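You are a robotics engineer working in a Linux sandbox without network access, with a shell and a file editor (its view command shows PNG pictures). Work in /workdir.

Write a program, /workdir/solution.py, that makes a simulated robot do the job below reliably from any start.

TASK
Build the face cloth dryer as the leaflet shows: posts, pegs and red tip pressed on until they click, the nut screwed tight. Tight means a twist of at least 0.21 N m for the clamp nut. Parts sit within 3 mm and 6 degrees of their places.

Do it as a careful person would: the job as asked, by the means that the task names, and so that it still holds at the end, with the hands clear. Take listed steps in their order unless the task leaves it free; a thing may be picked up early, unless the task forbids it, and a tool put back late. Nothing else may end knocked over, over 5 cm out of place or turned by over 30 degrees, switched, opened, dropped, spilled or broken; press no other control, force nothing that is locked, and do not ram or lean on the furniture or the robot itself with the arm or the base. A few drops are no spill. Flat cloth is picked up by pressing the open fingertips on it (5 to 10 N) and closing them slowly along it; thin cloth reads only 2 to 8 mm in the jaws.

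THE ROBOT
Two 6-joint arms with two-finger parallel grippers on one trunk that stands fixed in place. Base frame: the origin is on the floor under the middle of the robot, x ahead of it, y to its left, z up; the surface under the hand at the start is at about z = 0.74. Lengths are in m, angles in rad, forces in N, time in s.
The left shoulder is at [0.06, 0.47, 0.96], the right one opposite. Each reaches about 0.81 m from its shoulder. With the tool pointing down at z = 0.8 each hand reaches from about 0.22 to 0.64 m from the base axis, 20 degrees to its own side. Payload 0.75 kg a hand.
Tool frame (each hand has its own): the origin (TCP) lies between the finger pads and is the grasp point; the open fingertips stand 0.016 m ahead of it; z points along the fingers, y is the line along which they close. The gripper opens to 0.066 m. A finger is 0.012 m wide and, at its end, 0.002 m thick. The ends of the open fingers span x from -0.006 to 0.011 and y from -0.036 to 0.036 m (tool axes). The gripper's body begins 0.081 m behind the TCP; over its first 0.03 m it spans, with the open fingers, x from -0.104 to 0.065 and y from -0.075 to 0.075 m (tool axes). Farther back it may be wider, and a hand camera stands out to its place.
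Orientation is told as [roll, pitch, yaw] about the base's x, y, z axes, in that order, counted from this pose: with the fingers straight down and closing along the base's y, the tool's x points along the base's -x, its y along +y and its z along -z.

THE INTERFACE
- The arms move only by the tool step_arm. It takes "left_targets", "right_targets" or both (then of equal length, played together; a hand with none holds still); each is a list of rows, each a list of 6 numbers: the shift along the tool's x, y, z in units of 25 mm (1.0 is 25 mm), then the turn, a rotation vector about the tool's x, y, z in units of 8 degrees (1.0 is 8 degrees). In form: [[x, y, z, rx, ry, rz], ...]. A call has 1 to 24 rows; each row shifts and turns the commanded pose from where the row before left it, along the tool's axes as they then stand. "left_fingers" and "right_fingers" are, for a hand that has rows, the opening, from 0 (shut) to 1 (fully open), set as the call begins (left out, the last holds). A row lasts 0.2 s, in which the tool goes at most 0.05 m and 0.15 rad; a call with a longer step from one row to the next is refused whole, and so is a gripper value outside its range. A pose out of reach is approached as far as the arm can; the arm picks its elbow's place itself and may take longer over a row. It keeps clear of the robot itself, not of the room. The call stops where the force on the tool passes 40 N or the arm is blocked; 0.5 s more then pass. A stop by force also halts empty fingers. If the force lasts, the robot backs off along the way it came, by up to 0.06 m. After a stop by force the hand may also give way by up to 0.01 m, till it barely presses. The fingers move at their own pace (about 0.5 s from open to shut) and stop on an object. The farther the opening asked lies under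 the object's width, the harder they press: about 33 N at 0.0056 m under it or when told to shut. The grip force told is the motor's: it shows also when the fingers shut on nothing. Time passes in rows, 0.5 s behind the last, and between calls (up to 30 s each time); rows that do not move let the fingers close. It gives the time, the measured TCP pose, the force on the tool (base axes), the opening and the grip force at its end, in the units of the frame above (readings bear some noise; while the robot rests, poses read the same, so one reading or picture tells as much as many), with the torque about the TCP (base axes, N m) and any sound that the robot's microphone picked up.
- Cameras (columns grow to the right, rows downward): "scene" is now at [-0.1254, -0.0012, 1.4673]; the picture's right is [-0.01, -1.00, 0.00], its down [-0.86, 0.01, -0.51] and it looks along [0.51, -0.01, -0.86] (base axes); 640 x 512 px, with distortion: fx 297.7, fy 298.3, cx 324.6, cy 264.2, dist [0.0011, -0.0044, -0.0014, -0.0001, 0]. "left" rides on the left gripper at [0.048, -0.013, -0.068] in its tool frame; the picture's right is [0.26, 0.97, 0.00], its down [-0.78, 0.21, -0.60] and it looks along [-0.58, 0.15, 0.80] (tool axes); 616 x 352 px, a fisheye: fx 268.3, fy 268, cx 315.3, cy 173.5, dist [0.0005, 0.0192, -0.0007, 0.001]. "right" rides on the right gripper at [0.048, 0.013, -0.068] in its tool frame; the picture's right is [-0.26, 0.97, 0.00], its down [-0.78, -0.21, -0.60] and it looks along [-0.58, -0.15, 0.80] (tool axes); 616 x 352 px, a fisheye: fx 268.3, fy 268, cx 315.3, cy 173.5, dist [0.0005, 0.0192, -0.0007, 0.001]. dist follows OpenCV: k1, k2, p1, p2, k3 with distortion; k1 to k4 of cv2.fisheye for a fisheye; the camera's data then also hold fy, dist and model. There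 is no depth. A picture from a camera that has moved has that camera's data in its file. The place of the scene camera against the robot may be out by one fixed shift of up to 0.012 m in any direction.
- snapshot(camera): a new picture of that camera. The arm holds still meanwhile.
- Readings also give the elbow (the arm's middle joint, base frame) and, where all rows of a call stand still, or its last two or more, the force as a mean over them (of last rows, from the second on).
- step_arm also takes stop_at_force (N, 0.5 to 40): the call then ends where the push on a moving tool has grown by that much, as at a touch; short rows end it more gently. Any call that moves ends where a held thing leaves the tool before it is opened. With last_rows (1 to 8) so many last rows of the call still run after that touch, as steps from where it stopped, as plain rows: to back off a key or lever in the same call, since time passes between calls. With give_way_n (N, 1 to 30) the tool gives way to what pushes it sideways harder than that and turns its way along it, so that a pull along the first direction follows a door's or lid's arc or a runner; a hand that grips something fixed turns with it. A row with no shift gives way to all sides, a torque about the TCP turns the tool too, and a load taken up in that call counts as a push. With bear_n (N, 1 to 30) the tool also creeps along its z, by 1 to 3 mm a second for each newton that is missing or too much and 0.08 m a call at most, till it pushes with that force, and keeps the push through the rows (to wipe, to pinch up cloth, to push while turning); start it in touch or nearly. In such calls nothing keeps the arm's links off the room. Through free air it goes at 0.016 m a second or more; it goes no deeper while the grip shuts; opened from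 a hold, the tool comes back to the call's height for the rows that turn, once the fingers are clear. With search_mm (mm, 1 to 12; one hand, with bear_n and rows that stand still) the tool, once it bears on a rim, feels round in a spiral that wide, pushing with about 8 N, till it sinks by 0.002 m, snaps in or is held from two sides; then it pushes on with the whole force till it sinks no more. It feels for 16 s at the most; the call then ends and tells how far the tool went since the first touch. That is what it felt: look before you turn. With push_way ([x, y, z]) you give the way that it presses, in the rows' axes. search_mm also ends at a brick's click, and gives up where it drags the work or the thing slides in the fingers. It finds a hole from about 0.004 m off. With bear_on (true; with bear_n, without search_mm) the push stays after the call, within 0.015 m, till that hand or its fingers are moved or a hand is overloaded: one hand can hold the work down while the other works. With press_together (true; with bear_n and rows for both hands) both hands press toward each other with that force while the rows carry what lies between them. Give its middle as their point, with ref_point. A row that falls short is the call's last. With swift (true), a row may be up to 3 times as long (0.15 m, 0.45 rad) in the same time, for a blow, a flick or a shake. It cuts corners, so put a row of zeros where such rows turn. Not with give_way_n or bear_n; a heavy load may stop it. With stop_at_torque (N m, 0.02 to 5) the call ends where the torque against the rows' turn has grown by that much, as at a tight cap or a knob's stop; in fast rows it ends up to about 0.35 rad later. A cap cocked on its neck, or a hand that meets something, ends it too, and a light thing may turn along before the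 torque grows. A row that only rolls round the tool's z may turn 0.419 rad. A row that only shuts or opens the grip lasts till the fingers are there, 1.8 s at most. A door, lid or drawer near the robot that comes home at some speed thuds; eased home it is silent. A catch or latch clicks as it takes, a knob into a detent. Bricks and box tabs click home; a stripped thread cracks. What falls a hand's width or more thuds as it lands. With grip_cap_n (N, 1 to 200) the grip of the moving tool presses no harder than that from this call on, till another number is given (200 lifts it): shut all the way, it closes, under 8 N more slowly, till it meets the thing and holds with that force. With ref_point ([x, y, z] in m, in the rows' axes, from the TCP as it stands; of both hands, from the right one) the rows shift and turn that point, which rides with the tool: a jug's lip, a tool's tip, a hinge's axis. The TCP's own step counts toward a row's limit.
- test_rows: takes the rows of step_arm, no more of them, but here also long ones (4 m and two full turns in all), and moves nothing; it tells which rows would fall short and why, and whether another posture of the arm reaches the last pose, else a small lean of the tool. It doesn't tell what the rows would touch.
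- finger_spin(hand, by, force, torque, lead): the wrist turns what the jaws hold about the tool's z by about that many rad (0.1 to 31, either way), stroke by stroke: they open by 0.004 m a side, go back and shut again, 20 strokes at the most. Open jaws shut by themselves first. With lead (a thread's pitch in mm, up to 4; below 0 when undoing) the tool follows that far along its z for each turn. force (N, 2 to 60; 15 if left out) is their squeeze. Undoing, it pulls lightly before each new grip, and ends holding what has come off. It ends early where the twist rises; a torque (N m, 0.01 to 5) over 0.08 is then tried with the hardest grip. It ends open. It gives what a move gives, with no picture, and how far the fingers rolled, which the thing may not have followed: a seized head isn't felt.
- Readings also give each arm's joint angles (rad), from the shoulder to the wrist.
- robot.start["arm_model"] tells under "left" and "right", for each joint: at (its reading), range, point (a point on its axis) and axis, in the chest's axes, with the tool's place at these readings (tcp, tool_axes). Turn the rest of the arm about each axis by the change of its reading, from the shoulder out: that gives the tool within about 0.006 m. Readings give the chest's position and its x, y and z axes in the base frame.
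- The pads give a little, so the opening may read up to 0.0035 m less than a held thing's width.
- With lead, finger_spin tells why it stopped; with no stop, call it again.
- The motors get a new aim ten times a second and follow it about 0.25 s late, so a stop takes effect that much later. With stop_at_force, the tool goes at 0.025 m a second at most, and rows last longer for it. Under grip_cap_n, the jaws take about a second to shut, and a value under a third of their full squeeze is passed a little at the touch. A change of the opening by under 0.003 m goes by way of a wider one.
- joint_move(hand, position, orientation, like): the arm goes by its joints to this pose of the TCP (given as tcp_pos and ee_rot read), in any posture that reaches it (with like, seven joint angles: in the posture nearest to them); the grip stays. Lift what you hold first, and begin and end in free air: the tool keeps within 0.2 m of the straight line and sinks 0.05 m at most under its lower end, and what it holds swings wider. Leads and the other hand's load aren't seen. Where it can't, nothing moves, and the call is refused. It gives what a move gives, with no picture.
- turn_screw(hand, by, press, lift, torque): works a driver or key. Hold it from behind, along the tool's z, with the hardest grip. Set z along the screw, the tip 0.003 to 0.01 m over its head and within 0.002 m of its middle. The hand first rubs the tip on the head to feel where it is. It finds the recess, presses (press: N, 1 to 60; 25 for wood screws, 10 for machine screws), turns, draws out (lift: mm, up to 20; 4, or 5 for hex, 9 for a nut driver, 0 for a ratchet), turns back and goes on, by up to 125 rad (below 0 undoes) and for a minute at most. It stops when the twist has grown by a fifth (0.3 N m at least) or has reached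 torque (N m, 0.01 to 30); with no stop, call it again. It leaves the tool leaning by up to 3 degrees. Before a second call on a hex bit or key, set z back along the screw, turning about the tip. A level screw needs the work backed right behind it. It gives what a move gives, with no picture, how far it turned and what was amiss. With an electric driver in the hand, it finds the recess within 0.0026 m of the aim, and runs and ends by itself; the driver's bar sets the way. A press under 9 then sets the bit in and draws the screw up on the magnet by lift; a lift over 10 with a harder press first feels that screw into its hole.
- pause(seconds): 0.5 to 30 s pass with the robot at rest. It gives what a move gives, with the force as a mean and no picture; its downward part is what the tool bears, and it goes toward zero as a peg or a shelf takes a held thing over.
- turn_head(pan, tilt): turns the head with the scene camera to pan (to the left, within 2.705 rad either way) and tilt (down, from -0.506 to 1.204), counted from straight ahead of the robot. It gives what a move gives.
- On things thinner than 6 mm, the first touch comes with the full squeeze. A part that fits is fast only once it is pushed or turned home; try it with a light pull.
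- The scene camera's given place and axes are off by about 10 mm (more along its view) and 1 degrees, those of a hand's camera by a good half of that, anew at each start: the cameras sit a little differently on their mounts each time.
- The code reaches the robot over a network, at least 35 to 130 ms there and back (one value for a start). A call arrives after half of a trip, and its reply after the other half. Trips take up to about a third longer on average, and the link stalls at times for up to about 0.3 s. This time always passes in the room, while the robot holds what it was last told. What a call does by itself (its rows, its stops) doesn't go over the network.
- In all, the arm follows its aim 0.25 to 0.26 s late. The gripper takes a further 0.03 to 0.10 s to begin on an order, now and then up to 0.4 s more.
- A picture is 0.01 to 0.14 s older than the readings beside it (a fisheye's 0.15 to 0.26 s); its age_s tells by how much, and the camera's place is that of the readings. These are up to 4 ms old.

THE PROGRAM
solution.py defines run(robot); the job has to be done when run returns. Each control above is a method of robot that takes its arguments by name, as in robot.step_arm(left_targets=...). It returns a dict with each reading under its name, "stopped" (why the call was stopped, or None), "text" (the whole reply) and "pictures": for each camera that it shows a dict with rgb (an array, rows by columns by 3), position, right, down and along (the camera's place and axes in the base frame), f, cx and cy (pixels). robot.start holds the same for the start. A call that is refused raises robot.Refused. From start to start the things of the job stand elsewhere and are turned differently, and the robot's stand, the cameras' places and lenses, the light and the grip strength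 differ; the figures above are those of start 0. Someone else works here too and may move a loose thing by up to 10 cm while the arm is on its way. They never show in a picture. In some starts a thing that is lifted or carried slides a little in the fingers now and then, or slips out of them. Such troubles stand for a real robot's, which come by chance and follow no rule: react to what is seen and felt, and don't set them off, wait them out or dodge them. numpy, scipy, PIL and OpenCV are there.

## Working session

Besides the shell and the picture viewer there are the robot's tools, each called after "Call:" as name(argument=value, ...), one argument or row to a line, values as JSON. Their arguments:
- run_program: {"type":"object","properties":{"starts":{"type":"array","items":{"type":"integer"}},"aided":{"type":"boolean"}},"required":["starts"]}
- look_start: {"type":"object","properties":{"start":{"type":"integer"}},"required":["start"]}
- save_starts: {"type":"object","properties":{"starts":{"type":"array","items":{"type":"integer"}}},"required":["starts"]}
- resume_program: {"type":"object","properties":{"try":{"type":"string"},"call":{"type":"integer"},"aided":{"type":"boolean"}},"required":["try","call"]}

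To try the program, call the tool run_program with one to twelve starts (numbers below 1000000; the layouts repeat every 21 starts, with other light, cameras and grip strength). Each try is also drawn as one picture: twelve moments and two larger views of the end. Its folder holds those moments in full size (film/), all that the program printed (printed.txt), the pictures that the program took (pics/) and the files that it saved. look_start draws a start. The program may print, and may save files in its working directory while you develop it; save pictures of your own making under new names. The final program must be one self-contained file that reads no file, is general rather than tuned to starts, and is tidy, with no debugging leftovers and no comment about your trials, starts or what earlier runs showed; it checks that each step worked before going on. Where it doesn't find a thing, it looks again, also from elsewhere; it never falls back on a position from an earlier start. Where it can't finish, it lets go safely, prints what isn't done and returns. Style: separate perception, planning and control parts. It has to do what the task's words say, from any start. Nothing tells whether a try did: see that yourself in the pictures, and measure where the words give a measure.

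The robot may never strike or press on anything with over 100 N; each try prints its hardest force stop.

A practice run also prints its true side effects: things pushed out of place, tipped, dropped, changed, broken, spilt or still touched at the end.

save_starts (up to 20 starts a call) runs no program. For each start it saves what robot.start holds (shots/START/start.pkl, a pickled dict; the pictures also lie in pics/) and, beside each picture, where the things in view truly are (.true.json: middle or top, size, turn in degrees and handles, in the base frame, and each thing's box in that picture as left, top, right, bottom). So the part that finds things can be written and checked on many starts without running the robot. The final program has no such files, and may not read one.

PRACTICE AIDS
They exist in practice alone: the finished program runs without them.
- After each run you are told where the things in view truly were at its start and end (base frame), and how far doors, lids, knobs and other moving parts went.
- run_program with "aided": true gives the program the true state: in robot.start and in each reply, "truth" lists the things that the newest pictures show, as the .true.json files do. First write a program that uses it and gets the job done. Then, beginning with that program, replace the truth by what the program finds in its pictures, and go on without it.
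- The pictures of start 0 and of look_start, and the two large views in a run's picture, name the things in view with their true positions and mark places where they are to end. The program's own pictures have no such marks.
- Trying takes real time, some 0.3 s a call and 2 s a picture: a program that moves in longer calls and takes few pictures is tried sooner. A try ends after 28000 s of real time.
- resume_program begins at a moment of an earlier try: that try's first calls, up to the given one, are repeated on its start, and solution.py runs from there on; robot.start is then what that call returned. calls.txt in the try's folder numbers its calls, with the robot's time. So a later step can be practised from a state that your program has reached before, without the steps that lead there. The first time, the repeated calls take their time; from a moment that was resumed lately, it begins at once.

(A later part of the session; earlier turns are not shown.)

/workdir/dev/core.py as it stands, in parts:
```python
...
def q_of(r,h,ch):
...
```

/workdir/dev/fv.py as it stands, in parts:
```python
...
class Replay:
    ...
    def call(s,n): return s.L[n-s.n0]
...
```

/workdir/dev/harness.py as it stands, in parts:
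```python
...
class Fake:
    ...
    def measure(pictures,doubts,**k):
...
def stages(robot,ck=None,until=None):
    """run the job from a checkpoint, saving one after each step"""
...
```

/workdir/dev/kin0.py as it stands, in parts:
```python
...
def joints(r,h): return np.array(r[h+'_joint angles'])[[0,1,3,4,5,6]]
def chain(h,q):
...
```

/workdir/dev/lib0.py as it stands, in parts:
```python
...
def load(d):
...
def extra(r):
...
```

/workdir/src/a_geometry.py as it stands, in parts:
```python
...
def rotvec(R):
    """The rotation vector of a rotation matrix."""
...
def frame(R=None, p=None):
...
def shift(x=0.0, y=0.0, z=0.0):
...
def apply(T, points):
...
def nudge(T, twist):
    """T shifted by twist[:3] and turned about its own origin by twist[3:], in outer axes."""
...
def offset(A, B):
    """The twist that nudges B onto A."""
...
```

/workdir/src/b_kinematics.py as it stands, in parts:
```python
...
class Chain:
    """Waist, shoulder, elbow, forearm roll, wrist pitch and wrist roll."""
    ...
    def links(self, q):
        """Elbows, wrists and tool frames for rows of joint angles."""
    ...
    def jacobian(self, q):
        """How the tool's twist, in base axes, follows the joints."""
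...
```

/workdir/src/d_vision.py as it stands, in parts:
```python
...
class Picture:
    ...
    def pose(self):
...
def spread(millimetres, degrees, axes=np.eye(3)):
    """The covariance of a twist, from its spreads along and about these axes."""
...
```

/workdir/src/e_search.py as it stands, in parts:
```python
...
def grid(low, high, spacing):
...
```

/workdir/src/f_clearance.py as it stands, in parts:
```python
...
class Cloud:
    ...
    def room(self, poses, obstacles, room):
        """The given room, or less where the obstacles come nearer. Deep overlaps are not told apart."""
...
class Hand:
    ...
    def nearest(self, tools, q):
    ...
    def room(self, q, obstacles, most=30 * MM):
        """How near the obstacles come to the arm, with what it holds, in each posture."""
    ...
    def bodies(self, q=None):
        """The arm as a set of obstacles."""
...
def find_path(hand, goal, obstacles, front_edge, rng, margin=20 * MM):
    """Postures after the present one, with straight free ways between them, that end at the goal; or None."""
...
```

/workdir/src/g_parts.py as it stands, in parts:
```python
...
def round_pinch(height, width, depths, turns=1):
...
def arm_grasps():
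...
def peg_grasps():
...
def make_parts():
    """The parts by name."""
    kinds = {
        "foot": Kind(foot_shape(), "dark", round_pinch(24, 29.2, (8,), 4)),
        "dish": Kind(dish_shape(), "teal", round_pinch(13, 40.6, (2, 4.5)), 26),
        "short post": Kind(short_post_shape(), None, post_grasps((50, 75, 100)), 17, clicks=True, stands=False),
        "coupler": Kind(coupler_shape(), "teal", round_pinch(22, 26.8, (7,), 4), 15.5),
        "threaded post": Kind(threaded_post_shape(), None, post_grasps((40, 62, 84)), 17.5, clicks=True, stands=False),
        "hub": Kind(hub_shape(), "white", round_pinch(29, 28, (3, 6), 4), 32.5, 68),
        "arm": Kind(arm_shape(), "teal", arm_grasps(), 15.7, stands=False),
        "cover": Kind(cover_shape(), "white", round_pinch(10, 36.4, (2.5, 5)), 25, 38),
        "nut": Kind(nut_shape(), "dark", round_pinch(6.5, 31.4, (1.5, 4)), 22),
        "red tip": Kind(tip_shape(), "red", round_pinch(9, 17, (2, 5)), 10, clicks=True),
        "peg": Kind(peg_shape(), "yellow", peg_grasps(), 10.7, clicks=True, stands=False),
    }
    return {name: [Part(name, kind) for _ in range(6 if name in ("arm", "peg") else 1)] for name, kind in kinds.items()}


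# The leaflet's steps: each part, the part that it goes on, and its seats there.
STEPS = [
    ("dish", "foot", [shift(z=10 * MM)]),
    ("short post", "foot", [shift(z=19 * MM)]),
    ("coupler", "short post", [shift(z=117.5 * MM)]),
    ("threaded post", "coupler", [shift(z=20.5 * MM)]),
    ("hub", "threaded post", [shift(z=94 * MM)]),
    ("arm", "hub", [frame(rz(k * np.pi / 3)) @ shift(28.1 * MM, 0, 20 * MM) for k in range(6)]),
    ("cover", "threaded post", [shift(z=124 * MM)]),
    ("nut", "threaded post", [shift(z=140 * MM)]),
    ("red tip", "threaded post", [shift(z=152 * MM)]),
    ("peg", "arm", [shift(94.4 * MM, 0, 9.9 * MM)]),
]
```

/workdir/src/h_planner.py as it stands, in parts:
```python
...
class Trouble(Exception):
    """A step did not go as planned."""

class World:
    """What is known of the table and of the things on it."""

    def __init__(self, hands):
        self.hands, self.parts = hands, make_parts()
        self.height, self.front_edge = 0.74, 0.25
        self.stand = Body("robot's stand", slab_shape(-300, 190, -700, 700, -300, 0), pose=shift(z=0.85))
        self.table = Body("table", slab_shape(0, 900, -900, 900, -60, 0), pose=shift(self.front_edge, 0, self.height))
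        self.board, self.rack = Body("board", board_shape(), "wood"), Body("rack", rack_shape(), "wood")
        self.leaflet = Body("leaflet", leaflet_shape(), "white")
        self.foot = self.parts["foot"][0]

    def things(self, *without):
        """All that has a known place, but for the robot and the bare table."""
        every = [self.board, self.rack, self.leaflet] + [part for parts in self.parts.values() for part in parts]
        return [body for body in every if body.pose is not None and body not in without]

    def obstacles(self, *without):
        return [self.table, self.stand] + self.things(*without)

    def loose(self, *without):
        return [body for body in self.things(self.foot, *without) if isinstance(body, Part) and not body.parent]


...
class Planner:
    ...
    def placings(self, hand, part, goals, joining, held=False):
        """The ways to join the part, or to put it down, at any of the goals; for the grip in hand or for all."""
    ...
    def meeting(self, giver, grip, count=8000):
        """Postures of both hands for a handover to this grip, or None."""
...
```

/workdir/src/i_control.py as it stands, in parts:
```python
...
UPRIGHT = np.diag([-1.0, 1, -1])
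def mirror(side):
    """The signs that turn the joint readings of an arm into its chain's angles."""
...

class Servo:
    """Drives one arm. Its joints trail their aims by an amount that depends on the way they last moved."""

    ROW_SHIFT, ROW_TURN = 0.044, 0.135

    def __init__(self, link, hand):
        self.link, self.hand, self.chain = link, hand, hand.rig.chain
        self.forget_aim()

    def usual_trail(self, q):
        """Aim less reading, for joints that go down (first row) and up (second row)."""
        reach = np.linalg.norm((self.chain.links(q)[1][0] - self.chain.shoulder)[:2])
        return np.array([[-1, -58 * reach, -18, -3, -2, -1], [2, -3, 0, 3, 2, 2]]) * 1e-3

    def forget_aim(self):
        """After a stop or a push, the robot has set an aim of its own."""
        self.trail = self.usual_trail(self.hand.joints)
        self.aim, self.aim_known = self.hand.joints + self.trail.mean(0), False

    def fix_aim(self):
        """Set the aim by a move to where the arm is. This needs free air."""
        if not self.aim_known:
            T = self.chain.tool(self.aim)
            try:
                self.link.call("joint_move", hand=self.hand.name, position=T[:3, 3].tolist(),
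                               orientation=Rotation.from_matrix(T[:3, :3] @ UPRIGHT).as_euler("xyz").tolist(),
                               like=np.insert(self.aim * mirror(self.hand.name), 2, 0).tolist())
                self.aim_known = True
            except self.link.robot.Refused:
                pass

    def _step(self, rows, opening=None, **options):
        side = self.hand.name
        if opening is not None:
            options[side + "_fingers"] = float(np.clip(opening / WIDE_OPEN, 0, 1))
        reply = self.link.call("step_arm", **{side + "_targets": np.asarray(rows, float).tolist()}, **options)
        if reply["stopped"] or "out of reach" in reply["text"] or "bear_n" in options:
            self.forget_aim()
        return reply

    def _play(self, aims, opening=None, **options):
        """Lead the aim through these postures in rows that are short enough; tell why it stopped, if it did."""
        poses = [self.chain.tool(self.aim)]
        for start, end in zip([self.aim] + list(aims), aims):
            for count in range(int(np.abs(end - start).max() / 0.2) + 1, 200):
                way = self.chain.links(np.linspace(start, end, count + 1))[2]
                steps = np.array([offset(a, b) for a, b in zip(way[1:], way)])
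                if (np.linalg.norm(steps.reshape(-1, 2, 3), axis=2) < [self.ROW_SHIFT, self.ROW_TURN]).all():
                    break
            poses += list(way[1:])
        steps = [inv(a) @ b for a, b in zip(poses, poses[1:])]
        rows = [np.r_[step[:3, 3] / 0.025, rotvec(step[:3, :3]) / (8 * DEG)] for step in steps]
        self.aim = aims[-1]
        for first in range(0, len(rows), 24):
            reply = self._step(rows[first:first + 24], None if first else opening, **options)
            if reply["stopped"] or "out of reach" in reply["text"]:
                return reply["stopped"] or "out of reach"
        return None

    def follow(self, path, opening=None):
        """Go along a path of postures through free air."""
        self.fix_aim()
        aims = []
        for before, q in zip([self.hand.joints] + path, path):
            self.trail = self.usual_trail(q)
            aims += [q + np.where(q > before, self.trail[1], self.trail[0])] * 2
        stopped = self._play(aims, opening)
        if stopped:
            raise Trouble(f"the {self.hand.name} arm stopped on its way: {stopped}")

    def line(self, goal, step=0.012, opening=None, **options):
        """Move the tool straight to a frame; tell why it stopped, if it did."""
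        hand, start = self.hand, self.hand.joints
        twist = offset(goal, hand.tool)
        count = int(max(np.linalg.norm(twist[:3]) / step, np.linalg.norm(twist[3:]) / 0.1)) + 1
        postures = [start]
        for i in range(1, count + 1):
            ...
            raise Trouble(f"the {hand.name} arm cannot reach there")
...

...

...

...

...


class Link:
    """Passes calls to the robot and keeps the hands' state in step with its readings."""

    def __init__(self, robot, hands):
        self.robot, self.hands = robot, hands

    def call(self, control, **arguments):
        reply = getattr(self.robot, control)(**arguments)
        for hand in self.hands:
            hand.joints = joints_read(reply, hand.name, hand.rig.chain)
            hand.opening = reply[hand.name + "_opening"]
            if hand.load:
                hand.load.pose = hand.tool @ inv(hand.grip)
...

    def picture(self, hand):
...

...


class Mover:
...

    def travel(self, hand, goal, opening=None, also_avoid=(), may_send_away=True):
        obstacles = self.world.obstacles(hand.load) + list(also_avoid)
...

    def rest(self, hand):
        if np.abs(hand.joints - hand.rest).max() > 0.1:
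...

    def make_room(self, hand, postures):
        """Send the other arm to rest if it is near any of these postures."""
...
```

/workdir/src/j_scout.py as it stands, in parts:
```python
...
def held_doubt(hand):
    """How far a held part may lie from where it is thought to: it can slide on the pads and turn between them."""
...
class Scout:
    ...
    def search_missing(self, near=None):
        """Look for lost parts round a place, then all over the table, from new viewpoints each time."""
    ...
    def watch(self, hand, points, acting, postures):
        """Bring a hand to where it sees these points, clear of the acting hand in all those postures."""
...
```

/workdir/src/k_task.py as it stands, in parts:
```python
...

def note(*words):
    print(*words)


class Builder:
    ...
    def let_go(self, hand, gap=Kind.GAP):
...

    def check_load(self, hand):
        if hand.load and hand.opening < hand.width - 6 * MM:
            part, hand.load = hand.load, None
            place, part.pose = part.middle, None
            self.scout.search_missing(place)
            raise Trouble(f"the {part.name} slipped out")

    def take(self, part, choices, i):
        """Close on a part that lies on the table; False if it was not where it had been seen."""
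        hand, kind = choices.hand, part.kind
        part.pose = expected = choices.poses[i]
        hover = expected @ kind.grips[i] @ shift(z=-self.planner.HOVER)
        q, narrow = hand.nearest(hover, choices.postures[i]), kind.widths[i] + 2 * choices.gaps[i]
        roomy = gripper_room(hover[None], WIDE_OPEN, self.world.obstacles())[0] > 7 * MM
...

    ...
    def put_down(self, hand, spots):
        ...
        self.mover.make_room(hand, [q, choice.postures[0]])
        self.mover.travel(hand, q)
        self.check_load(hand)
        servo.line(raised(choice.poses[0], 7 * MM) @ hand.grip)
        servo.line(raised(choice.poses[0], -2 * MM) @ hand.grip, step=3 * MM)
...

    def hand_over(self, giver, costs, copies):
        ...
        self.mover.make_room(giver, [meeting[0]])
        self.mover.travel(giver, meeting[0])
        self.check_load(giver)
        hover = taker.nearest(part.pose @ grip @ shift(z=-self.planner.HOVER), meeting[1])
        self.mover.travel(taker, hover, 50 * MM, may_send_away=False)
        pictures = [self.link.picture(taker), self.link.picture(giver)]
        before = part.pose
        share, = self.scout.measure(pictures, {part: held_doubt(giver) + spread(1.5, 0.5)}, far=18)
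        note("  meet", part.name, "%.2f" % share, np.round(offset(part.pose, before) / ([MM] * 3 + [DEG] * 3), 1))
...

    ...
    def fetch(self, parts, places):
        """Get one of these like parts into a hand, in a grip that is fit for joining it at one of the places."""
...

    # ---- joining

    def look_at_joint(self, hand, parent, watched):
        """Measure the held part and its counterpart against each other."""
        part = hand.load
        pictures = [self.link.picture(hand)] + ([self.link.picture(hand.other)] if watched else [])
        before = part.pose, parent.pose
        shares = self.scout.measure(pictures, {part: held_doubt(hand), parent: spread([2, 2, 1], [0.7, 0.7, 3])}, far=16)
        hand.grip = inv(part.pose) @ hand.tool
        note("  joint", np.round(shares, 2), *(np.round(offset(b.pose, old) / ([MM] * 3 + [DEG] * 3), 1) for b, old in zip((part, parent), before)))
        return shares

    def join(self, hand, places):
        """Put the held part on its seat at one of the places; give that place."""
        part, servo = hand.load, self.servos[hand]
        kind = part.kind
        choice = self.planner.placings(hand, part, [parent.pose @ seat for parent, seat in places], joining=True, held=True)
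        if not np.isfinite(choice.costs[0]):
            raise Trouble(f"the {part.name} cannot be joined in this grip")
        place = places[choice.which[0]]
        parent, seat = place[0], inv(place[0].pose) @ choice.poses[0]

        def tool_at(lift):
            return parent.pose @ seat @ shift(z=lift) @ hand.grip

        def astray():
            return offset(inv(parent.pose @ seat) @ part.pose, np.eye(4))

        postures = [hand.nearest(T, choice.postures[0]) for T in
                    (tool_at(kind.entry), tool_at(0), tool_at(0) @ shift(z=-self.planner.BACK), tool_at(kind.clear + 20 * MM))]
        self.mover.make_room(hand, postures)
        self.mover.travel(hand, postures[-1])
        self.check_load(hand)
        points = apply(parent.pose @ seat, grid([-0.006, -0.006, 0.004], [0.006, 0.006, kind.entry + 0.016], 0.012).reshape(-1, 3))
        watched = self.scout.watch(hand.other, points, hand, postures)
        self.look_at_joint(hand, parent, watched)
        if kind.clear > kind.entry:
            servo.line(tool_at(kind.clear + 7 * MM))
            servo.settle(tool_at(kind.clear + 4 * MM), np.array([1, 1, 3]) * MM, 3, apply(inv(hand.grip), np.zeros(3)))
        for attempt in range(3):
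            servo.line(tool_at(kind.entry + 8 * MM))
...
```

```bash
cd /workdir/dev; cat ../runs/016_start0/notes.txt | cut -c1-200; python - <<'EOF'
from fv import *
R=Replay('016'); f=open(R.d+'/aims.pkl','rb'); A={}
while True:
    try: n,a=pickle.load(f); A[n]=a
    except EOFError: break
ch=Chain((.06,-.47,.96)); X=[];Y=[]
for n in A:
    nm,k,r=R.call(n)
    if nm=='step_arm' and 'right_targets' in k and r['right_grasp_force']>10 and len(k['right_targets'])>=4:
        q=q_of(r,'right',ch); X.append(A[n][1][0]-q); Y.append(-ch.jacobian(q).T@np.r_[r.get('right_mean force',r['right_force']),r['right_wrist_torque']])
        if len(X)<6: print(q,X[-1]*1e3,Y[-1],r['right_force'],r['stopped'])
X=np.array(X);Y=np.array(Y); print(len(X))
for j in range(6):
    s=theilslopes(Y[:,j],X[:,j]); print(j,np.round(s[:4],2),'corr %.2f'%np.corrcoef(X[:,j],Y[:,j])[0,1],np.percentile(X[:,j]*1e3,[2,25,50,75,98]).round(1),np.percentile(Y[:,j],[2,25,50,75,98]).round(2))
EOF
```

```text
[89 152s 2c]   look foot 0.89 [-3.5  0.6  0.6  0.4 -0.1  0.8]
[94 159s 2c]   grip foot right miss [ 1.1 -0.1  1. ] width 28.7/29.2
[131 220s 2c]   look foot 0.80 [ 5.1 -4.3 -0.7 -2.9 -2.4  0.2]
[ 1.065  0.821  1.452 -0.727  1.093 -0.894] [-3.819 10.929  9.989 54.288 17.778 22.391] [0.319 6.859 6.103 3.113 1.175 0.396] [11.3, 11.4, 10.0] None
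[ 1.065  0.822  1.45  -0.728  1.092 -0.896] [ 68.741   4.991   2.275  26.611 -24.004   1.699] [ 4.743  6.727  1.288  2.382 -2.633  0.049] [3.7, -12.9, 16.8] None
[ 1.075  0.833  1.446 -0.755  1.111 -0.883] [-47.892 -12.139  10.91   -6.605   8.305   1.435] [-2.064  1.951 -0.374 -0.532 -0.317 -0.011] [-7.8, -2.1, 5.9] None
[ 1.079  0.837  1.445 -0.769  1.116 -0.879] [-17.339 -22.084   3.682 -32.347 -24.496 -13.461] [-0.996  1.811 -3.418 -1.538 -2.987 -0.272] [-14.5, -12.1, 10.2] None
[ 1.073  0.839  1.45  -0.79   1.115 -0.885] [-85.828 -13.397   7.517 -28.836   5.892   0.192] [-6.385  1.653  1.799 -1.315  1.448 -0.075] [-9.1, 9.1, 1.4] None
30
0 [73.18  0.25 68.59 79.1 ] corr 0.99 [-68.9  -1.1  33.2  69.7 100.6] [-4.84  0.01  2.68  5.65  7.81]
1 [247.53   5.89 216.61 278.85] corr 0.96 [-26.9 -16.1  -6.4  10.8  18.7] [-2.74  1.69  4.3   7.59 10.3 ]
2 [210.95   0.71 104.62 309.71] corr 0.67 [-9.6 -0.9  2.6 10.  25.3] [-3.86 -0.36  1.26  3.6   6.87]
3 [56.92  0.55 53.27 60.03] corr 0.99 [-32.9  -8.6  21.3  56.5  77.7] [-1.57 -0.14  1.76  3.58  5.11]
4 [100.9   -0.17  80.17 122.06] corr 0.88 [-29.3 -22.4 -10.6   4.1  20. ] [-4.19 -2.42 -1.24 -0.15  2.19]
5 [13.29 -0.05 10.84 17.58] corr 0.88 [-20.6   0.5   8.7  18.3  47. ] [-0.24 -0.07  0.07  0.34  0.6 ]
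```

```bash
cd /workdir
python - <<'EOF'
p='src/i_control.py'; s=open(p).read()
a=s.index("class Servo:"); b=s.index("class Link:")
s=s[:a]+'''class Servo:
    """Drives one arm. Its joints are springs, and trail their aims by an amount that depends on their last move."""

    ROW_SHIFT, ROW_TURN = 0.044, 0.135
    STIFFNESS = np.array([73, 250, 230, 57, 100, 13.5])
    STRAIGHT_WRIST = 0.13

    def __init__(self, link, hand):
        self.link, self.hand, self.chain = link, hand, hand.rig.chain
        self.forget_aim()

    def usual_trail(self, q):
        """Aim less reading, for joints that go down (first row) and up (second row)."""
        reach = np.linalg.norm((self.chain.links(q)[1][0] - self.chain.shoulder)[:2])
        return np.array([[-1, -58 * reach, -18, -3, -2, -1], [2, -3, 0, 3, 2, 2]]) * 1e-3

    def forget_aim(self):
        """After a stop, the robot has set an aim of its own."""
        self.trail = self.usual_trail(self.hand.joints)
        self.aim, self.aim_known = self.hand.joints + self.trail.mean(0), False

    def _jump(self, aim):
        """Set the aim by a move of the joints; False if that is refused."""
        T = self.chain.tool(aim)
        try:
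            reply = self.link.call("joint_move", hand=self.hand.name, position=T[:3, 3].tolist(),
                                   orientation=Rotation.from_matrix(T[:3, :3] @ UPRIGHT).as_euler("xyz").tolist(),
                                   like=np.insert(aim * mirror(self.hand.name), 2, 0).tolist())
        except self.link.robot.Refused:
            return False
        self.aim, self.aim_known = aim, True
        if reply["stopped"]:
            self.forget_aim()
        return self.aim_known

    def _step(self, rows, opening=None, **options):
        """Tell why the rows were not all played, if so."""
        side = self.hand.name
        if opening is not None:
            options[side + "_fingers"] = float(np.clip(opening / WIDE_OPEN, 0, 1))
        reply = self.link.call("step_arm", **{side + "_targets": np.asarray(rows, float).tolist()}, **options)
        stopped = reply["stopped"] or ("out of reach" if "out of reach" in reply["text"] else None)
        if stopped:
            self.forget_aim()
        return stopped

    def _play(self, aims, opening=None, **options):
        """Lead the aim through these postures in rows that are short enough; tell why it stopped, if it did."""
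        poses = [self.chain.tool(self.aim)]
        for start, end in zip([self.aim] + list(aims), aims):
            for count in range(int(np.abs(end - start).max() / 0.2) + 1, 200):
                way = self.chain.links(np.linspace(start, end, count + 1))[2]
                steps = np.array([offset(a, b) for a, b in zip(way[1:], way)])
                if (np.linalg.norm(steps.reshape(-1, 2, 3), axis=2) < [self.ROW_SHIFT, self.ROW_TURN]).all():
                    break
            poses += list(way[1:])
        steps = [inv(a) @ b for a, b in zip(poses, poses[1:])]
        rows = [np.r_[step[:3, 3] / 0.025, rotvec(step[:3, :3]) / (8 * DEG)] for step in steps]
        self.aim = aims[-1]
        for first in range(0, len(rows), 24):
            stopped = self._step(rows[first:first + 24], None if first else opening, **options)
            if stopped:
                return stopped
        return None

    def _glide(self, aim, opening):
        """Lead the aim straight to a posture; by the joints while the wrist is too straight for rows."""
        start, way = self.aim, aim - self.aim
        enter, leave = np.sort((np.array([-1, 1]) * self.STRAIGHT_WRIST - start[4]) / (way[4] or 1e-9)).clip(0, 1)
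        if enter == leave:
            return self._play([aim] * 2, opening)
        stopped = self._play([start + enter * way], opening) if enter or opening is not None else None
        for share in np.linspace(enter, leave, int((leave - enter) * np.abs(way).max() / 0.5) + 2)[1:]:
            if not stopped and not self._jump(start + share * way):
                stopped = self._play([start + share * way]) if self.aim_known else "a move of the joints failed"
        return stopped or (self._play([aim] * 2) if leave < 1 else None)

    def follow(self, path, opening=None):
        """Go along a path of postures through free air; tell why it stopped, if it did."""
        if not self.aim_known:
            self._jump(self.aim)
        for before, q in zip([self.hand.joints] + path, path):
            self.trail = self.usual_trail(q)
            stopped, opening = self._glide(q + np.where(q > before, self.trail[1], self.trail[0]), opening), None
            if stopped:
                return stopped
        return None

    def _postures(self, tools):
        postures = [self.hand.joints]
        for tool in tools:
            postures.append(self.hand.nearest(tool, postures[-1]))
        if not (np.isfinite(postures).all() and (postures[-1] > Chain.LOW).all() and (postures[-1] < Chain.HIGH).all()):
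            raise Trouble(f"the {self.hand.name} arm cannot reach there")
        return postures[1:]

    def line(self, goal, step=0.012, opening=None, learn=True):
        """Move the tool straight to a frame; tell why it stopped, if it did."""
        hand = self.hand
        twist = offset(goal, hand.tool)
        count = int(max(np.linalg.norm(twist[:3]) / step, np.linalg.norm(twist[3:]) / 0.1)) + 1
        postures = self._postures([nudge(hand.tool, twist * i / count) for i in range(1, count + 1)])
        way = postures[-1] - hand.joints
        rising, moving = (way > 0).astype(int), np.abs(way) > 0.8e-3
        held_back = np.clip(self.aim - hand.joints, *self.trail) + hand.joints - postures[-1]
        trail = np.where(moving, self.trail[rising, range(6)], held_back)
        stopped = self._play([q + trail for q in postures + postures[-1:]], opening)
        if learn and not stopped:
            self.trail[rising, range(6)] += moving * np.clip(0.7 * (postures[-1] - hand.joints), -0.02, 0.02)
        return stopped

    def settle(self, goal, tolerance, tries=3, point=FINGERTIP):
        """Correct until a point of the tool is where the goal puts it; tolerance along x, y and z of the base."""
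        for _ in range(tries):
            miss = apply(goal, point) - apply(self.hand.tool, point)
            if np.linalg.norm(miss / tolerance) < 1 and np.linalg.norm(offset(goal, self.hand.tool)[3:]) < 1 * DEG:
                break
            self.line(goal)

    def press(self, point, forces, tools=None):
        """Push through a point with one force after another, by aiming past these tool frames or the present one."""
        tools = [self.hand.tool] * len(forces) if tools is None else tools
        self.trail, aims = self.usual_trail(self.hand.joints), []
        for q, tool, force in zip(self._postures(tools), tools, forces):
            torques = self.chain.jacobian(q).T @ np.r_[force, np.cross(point - tool[:3, 3], force)]
            aims.append(q + self.trail.mean(0) + torques / self.STIFFNESS)
        return self._play(aims)

    def relax(self):
        """Take the strain out of an arm that is held by what it grips or touches."""
        self.press(np.zeros(3), np.zeros((2, 3)))

    def fingers(self, opening):
        self._step(np.zeros((1, 6)), opening)


'''+s[b:]
s=s.replace('''        self.robot, self.hands = robot, hands

    def call(self, control, **arguments):
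        reply = getattr(self.robot, control)(**arguments)
''','''        self.robot, self.hands = robot, hands
        self.clicks = 0

    def call(self, control, **arguments):
        reply = getattr(self.robot, control)(**arguments)
        self.clicks += "click" in reply["text"]
        note("     ", control, extra(reply)) if extra(reply) else None
''')
a=s.index("    def travel("); b=s.index("    def rest(")
s=s[:a]+'''    def _plan(self, hand, goal, opening, obstacles, may_send_away):
        """A free path, and whether the fingers may take their opening at once."""
        present, path = hand.opening, None
        at_once = opening is not None and (opening < present or hand.room(hand.joints[None], obstacles, 0.04)[0] > 0.03)
        for last_try in (not may_send_away, True):
            hand.opening = max(opening, present) if at_once else present
            if last_try or hand.room(goal[None], hand.other.bodies())[0] > 15 * MM:
                path = find_path(hand, goal, obstacles + hand.other.bodies(), self.world.front_edge, self.rng)
            hand.opening = present
            if path:
                return path, at_once
            if last_try:
                raise Trouble(f"there is no free way for the {hand.name} arm")
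            self.rest(hand.other)

    def travel(self, hand, goal, opening=None, also_avoid=(), may_send_away=True):
        for _ in range(3):
            path, at_once = self._plan(hand, goal, opening, self.world.obstacles(hand.load) + list(also_avoid), may_send_away)
            stopped = self.servos[hand].follow(path, opening if at_once else None)
            if hand.load and hand.opening < hand.width - 6 * MM:
                raise Slipped(hand)
            if not stopped:
                if opening is not None and not at_once:
                    self.servos[hand].fingers(opening)
                return
        raise Trouble(f"the {hand.name} arm stopped on its way: {stopped}")

'''+s[b:]
open(p,'w').write(s)

p='src/h_planner.py'; s=open(p).read()
s=s.replace('''class World:''','''class Slipped(Trouble):
    def __init__(self, hand):
        super().__init__(f"the {hand.load.name} slipped out of the {hand.name} hand")


class World:''')
s=s.replace('''    def loose(self''','''    def built(self):
        return [self.foot] + [part for parts in self.parts.values() for part in parts if part.parent]

    def loose(self''')
open(p,'w').write(s)

p='src/g_parts.py'; s=open(p).read()
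a=s.index("STEPS = [")
s=s[:a]+'''STEPS = [
    ("dish", "foot", [shift(z=12 * MM)]),
    ("short post", "foot", [shift(z=14 * MM)]),
    ("coupler", "short post", [shift(z=117 * MM)]),
    ("threaded post", "coupler", [shift(z=22 * MM)]),
    ("hub", "threaded post", [shift(z=91.6 * MM)]),
    ("arm", "hub", [frame(rz(k * np.pi / 3)) @ shift(28 * MM, 0, 20 * MM) for k in range(6)]),
    ("cover", "threaded post", [shift(z=121.5 * MM)]),
    ("nut", "threaded post", [shift(z=137.5 * MM)]),
    ("red tip", "threaded post", [shift(z=152 * MM)]),
    ("peg", "arm", [shift(94.4 * MM, 0, 9.7 * MM)]),
]
'''
s=s.replace("(2, 4.5)), 26)","(2, 4.5)), 24)").replace("(50, 75, 100)), 17,","(50, 75, 100)), 22,").replace("(7,), 4), 15.5)","(7,), 4), 16)").replace("(40, 62, 84)), 17.5,","(40, 62, 84)), 16,")
s=s.replace("32.5, 68)","34.4, 70.4)").replace("(2.5, 5)), 25, 38)","(2.5, 5)), 27, 40.5)").replace("round_pinch(6.5, 31.4, (1.5, 4)), 22)","round_pinch(8.5, 31, (1.5, 4)), 24.5)").replace("arm_grasps(), 15.7,","arm_grasps(), 15.9,").replace("peg_grasps(), 10.7,","peg_grasps(), 10.9,")
open(p,'w').write(s)

p='src/k_task.py'; s=open(p).read()
a=s.index("    def check_load("); b=s.index("    def take(")
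s=s[:a]+'''    def check_load(self, hand):
        if hand.load and hand.opening < hand.width - 6 * MM:
            raise Slipped(hand)

    def recover(self):
        """Bring what is known up to date after a trouble."""
        for hand in self.world.hands:
            if hand.load and hand.opening < hand.width - 6 * MM:
                part, hand.load = hand.load, None
                place, part.pose = part.middle, None
                self.scout.search_missing(place)

'''+s[b:]
s=s.replace("        self.mover.travel(hand, q)\n        self.check_load(hand)\n","        self.mover.travel(hand, q)\n").replace("        self.mover.travel(giver, meeting[0])\n        self.check_load(giver)\n","        self.mover.travel(giver, meeting[0])\n")
s=s.replace("pictures = [self.link.picture(taker), self.link.picture(giver)]","pictures = [self.link.picture(giver), self.link.picture(taker)]").replace("spread(1.5, 0.5)}, far=18)","spread(2.5, 0.5)}, anchor=1)")
a=s.index("    # ---- joining")
s=s[:a]+'''    # ---- joining

    def add(self, name, places):
        """Join one more part of this name; give the place that it took."""
        for _ in range(self.ATTEMPTS):
            try:
                return Joining(self, self.fetch(self.world.parts[name], places), places).run()
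            except Trouble as trouble:
                print("trying again:", trouble)
                self.recover()
        raise Trouble(f"the {name} could not be joined")


def fmt(twist):
    return np.round(twist / ([MM] * 3 + [DEG] * 3), 1)


class Joining:
    """Puts the part that a hand holds on its seat, while the other hand watches."""

    def __init__(self, builder, hand, places):
        self.builder, self.hand, self.part, self.servo = builder, hand, hand.load, builder.servos[hand]
        self.kind, self.world, self.link = self.part.kind, builder.world, builder.link
        self.choice = builder.planner.placings(hand, self.part, [parent.pose @ seat for parent, seat in places], joining=True, held=True)
        if not np.isfinite(self.choice.costs[0]):
            raise Trouble(f"the {self.part.name} cannot be joined in this grip")
        self.place = places[self.choice.which[0]]
        self.parent = self.place[0]
        self.seat = inv(self.parent.pose) @ self.choice.poses[0]
        self.watched = False

    @property
    def home(self):
        return self.parent.pose @ self.seat

    def tool_at(self, height):
        return self.home @ shift(z=height) @ self.hand.grip

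    def astray(self):
        """The twist from the seat to the part, in the seat's axes."""
        return offset(inv(self.home) @ self.part.pose, np.eye(4))

    def look(self, doubt=None):
        """Measure the part and its counterpart against each other; tell whether both are confirmed."""
        hand, part, parent = self.hand, self.part, self.parent
        pictures = [self.link.picture(eye) for eye in (hand, hand.other)[:1 + self.watched]]
        before = part.pose, parent.pose
        shares = self.builder.scout.measure(pictures, {part: held_doubt(hand) if doubt is None else doubt,
                                                       parent: spread([2.5, 2.5, 2], [0.8, 0.8, 3])})
        for body in self.world.built():
            if body not in (part, parent):
                body.pose = shift(*(parent.pose - before[1])[:3, 3]) @ body.pose
        if hand.load:
            hand.grip = inv(part.pose) @ hand.tool
        note("  joint", np.round(shares, 2), fmt(offset(part.pose, before[0])), fmt(offset(parent.pose, before[1])), "astray", fmt(self.astray()))
        return min(shares) > Scout.SURE

    def approach(self):
        hand, kind, mover = self.hand, self.kind, self.builder.mover
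        postures = [hand.nearest(T, self.choice.postures[0]) for T in
                    (self.tool_at(kind.entry), self.tool_at(0), self.tool_at(0) @ shift(z=-Planner.BACK), self.tool_at(kind.clear + 20 * MM))]
        mover.make_room(hand, postures)
        mover.travel(hand, postures[-1])
        points = apply(self.home, grid([-0.006, -0.006, 0.004], [0.006, 0.006, kind.entry + 0.016], 0.012).reshape(-1, 3))
        self.watched = self.builder.scout.watch(hand.other, points, hand, postures)
        self.look()

    def hover(self, height, tolerance):
        """Come down to a height over the seat, centred to within the tolerance."""
        point = apply(inv(self.hand.grip), np.zeros(3))
        self.servo.line(self.tool_at(height + 2 * MM))
        self.servo.settle(self.tool_at(height), np.array([tolerance, tolerance, 2 * MM]), 5, point)

    def stir(self, height, force, radius, turns=2):
        """Bear towards a height over the seat while the push leans round in circles."""
        angles = np.arange(turns * 8) * np.pi / 4
        swell = radius * np.minimum(1, np.arange(1, len(angles) + 1) / 6)[:, None]
        forces = np.vstack([np.c_[swell * np.c_[np.cos(angles), np.sin(angles)], np.full(len(angles), -force)], [[0, 0, -force]] * 2])
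        return self.servo.press(self.part.pose[:3, 3], forces @ self.home[:3, :3].T, [self.tool_at(height)] * len(forces))

    def enter(self):
        """Lower the part past the mouth of the joint; tell whether it went in."""
        entry = self.kind.entry
        self.hover(entry + 3 * MM, 0.7 * MM)
        note("  before", fmt(self.astray()))
        self.servo.line(self.tool_at(entry - 6 * MM), step=2 * MM, learn=False)
        note("  lower ", fmt(self.astray()))
        for radius in (2, 3.5):
            if self.astray()[2] > entry - 3.5 * MM:
                self.stir(entry - 5 * MM, 2, radius)
                note("  stir  ", fmt(self.astray()))
        return self.astray()[2] < entry - 3.5 * MM

    def drive(self):
        """Push the part down to its seat, and on till it clicks if it is one that does."""
        clicks, down = self.link.clicks, -self.home[:3, 2]
        self.servo.line(self.tool_at(0), step=4 * MM, learn=False)
        note("  drive ", fmt(self.astray()))
        for force in (4, 8, 12, 16, 20, 25) if self.kind.clicks else (4,):
            if self.link.clicks == clicks:
                self.servo.press(self.part.pose[:3, 3], [down * force] * 3, [self.tool_at(0)] * 3)
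                note("  press ", force, fmt(self.astray()))
        self.servo.relax()

    def run(self):
        hand, kind, part = self.hand, self.kind, self.part
        self.approach()
        if kind.clear > kind.entry:
            self.servo.line(self.tool_at(kind.clear + 8 * MM))
            self.look()
            self.hover(kind.clear + 3 * MM, 1 * MM)
        for _ in range(4):
            self.servo.line(self.tool_at(kind.entry + 8 * MM))
            self.look()
            if self.enter():
                break
        else:
            raise Trouble(f"the {part.name} does not go in")
        self.drive()
        self.look()
        self.builder.let_go(hand, self.choice.gaps[0])
        part.parent, part.seat = self.parent, self.seat
        self.look(spread([2, 2, 4], [2, 2, 4]))
        return self.place
'''
open(p,'w').write(s)
EOF
sed -i 's/^def note(\*words):/def note(*words):/' src/k_task.py
cat > solution.py <<'EOF'
import sys; sys.path.insert(0,'/workdir/dev')
from harness import *
def run(robot):
    stages(robot,'/workdir/runs/012_start0/ck_foot.pkl','hub1')
EOF
cd dev; python -c "from harness import *; make_parts()"
```

```text
(no output)
```

Call:
resume_program(
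  try="012_start0",
  call=86,
)

```text
start 0: the program ran to its end; ended at 476 s after 223 calls; force stops 0; side effects: none; picture: runs/017_start0/film.png
truly, at the start (base frame, m): dryer foot middle [0.587, -0.046, 0.758], turned -85.0 degrees; drip dish middle [0.577, 0.288, 0.757], turned 2.0 degrees; arm hub middle [0.663, 0.113, 0.766], turned 81.0 degrees; dryer arm middle [0.403, -0.279, 0.753], turned -86.0 degrees; dryer arm middle [0.343, -0.253, 0.745], turned 91.0 degrees; dryer arm middle [0.451, -0.291, 0.753], turned 148.0 degrees; dryer arm middle [0.319, -0.477, 0.742], turned -56.0 degrees; dryer arm middle [0.621, -0.257, 0.753], turned -68.0 degrees; dryer arm middle [0.404, -0.095, 0.745], turned -131.0 degrees; hub cover middle [0.467, 0.147, 0.756], turned 58.0 degrees; short post middle [0.468, 0.335, 0.814], turned -90.0 degrees; post coupler middle [0.416, 0.026, 0.759], turned -106.0 degrees; threaded post middle [0.468, 0.275, 0.829], turned -90.0 degrees; hanging peg middle [0.628, -0.379, 0.755], turned 73.0 degrees; hanging peg middle [0.558, -0.197, 0.747], turned 14.0 degrees; hanging peg middle [0.625, -0.2, 0.747], turned 67.0 degrees
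truly, at the end (base frame, m): dryer foot middle [0.402, -0.122, 0.758], turned -79.0 degrees; drip dish middle [0.402, -0.122, 0.761], turned 36.0 degrees; arm hub middle [0.402, -0.122, 1.002], turned 34.0 degrees; dryer arm middle [0.403, -0.279, 0.753], turned -86.0 degrees; dryer arm middle [0.343, -0.253, 0.745], turned 91.0 degrees; dryer arm middle [0.451, -0.291, 0.753], turned 148.0 degrees; dryer arm middle [0.319, -0.477, 0.742], turned -56.0 degrees; dryer arm middle [0.621, -0.257, 0.753], turned -68.0 degrees; dryer arm middle [0.41, -0.597, 0.745], turned 163.0 degrees; hub cover middle [0.467, 0.147, 0.756], turned 58.0 degrees; short post middle [0.402, -0.122, 0.821], turned -19.0 degrees; post coupler middle [0.402, -0.122, 0.89], turned -83.0 degrees; threaded post middle [0.402, -0.122, 0.973], turned -25.0 degrees; hanging peg middle [0.628, -0.379, 0.755], turned 73.0 degrees; hanging peg middle [0.558, -0.197, 0.747], turned 14.0 degrees; hanging peg middle [0.625, -0.2, 0.747], turned 67.0 degrees
```

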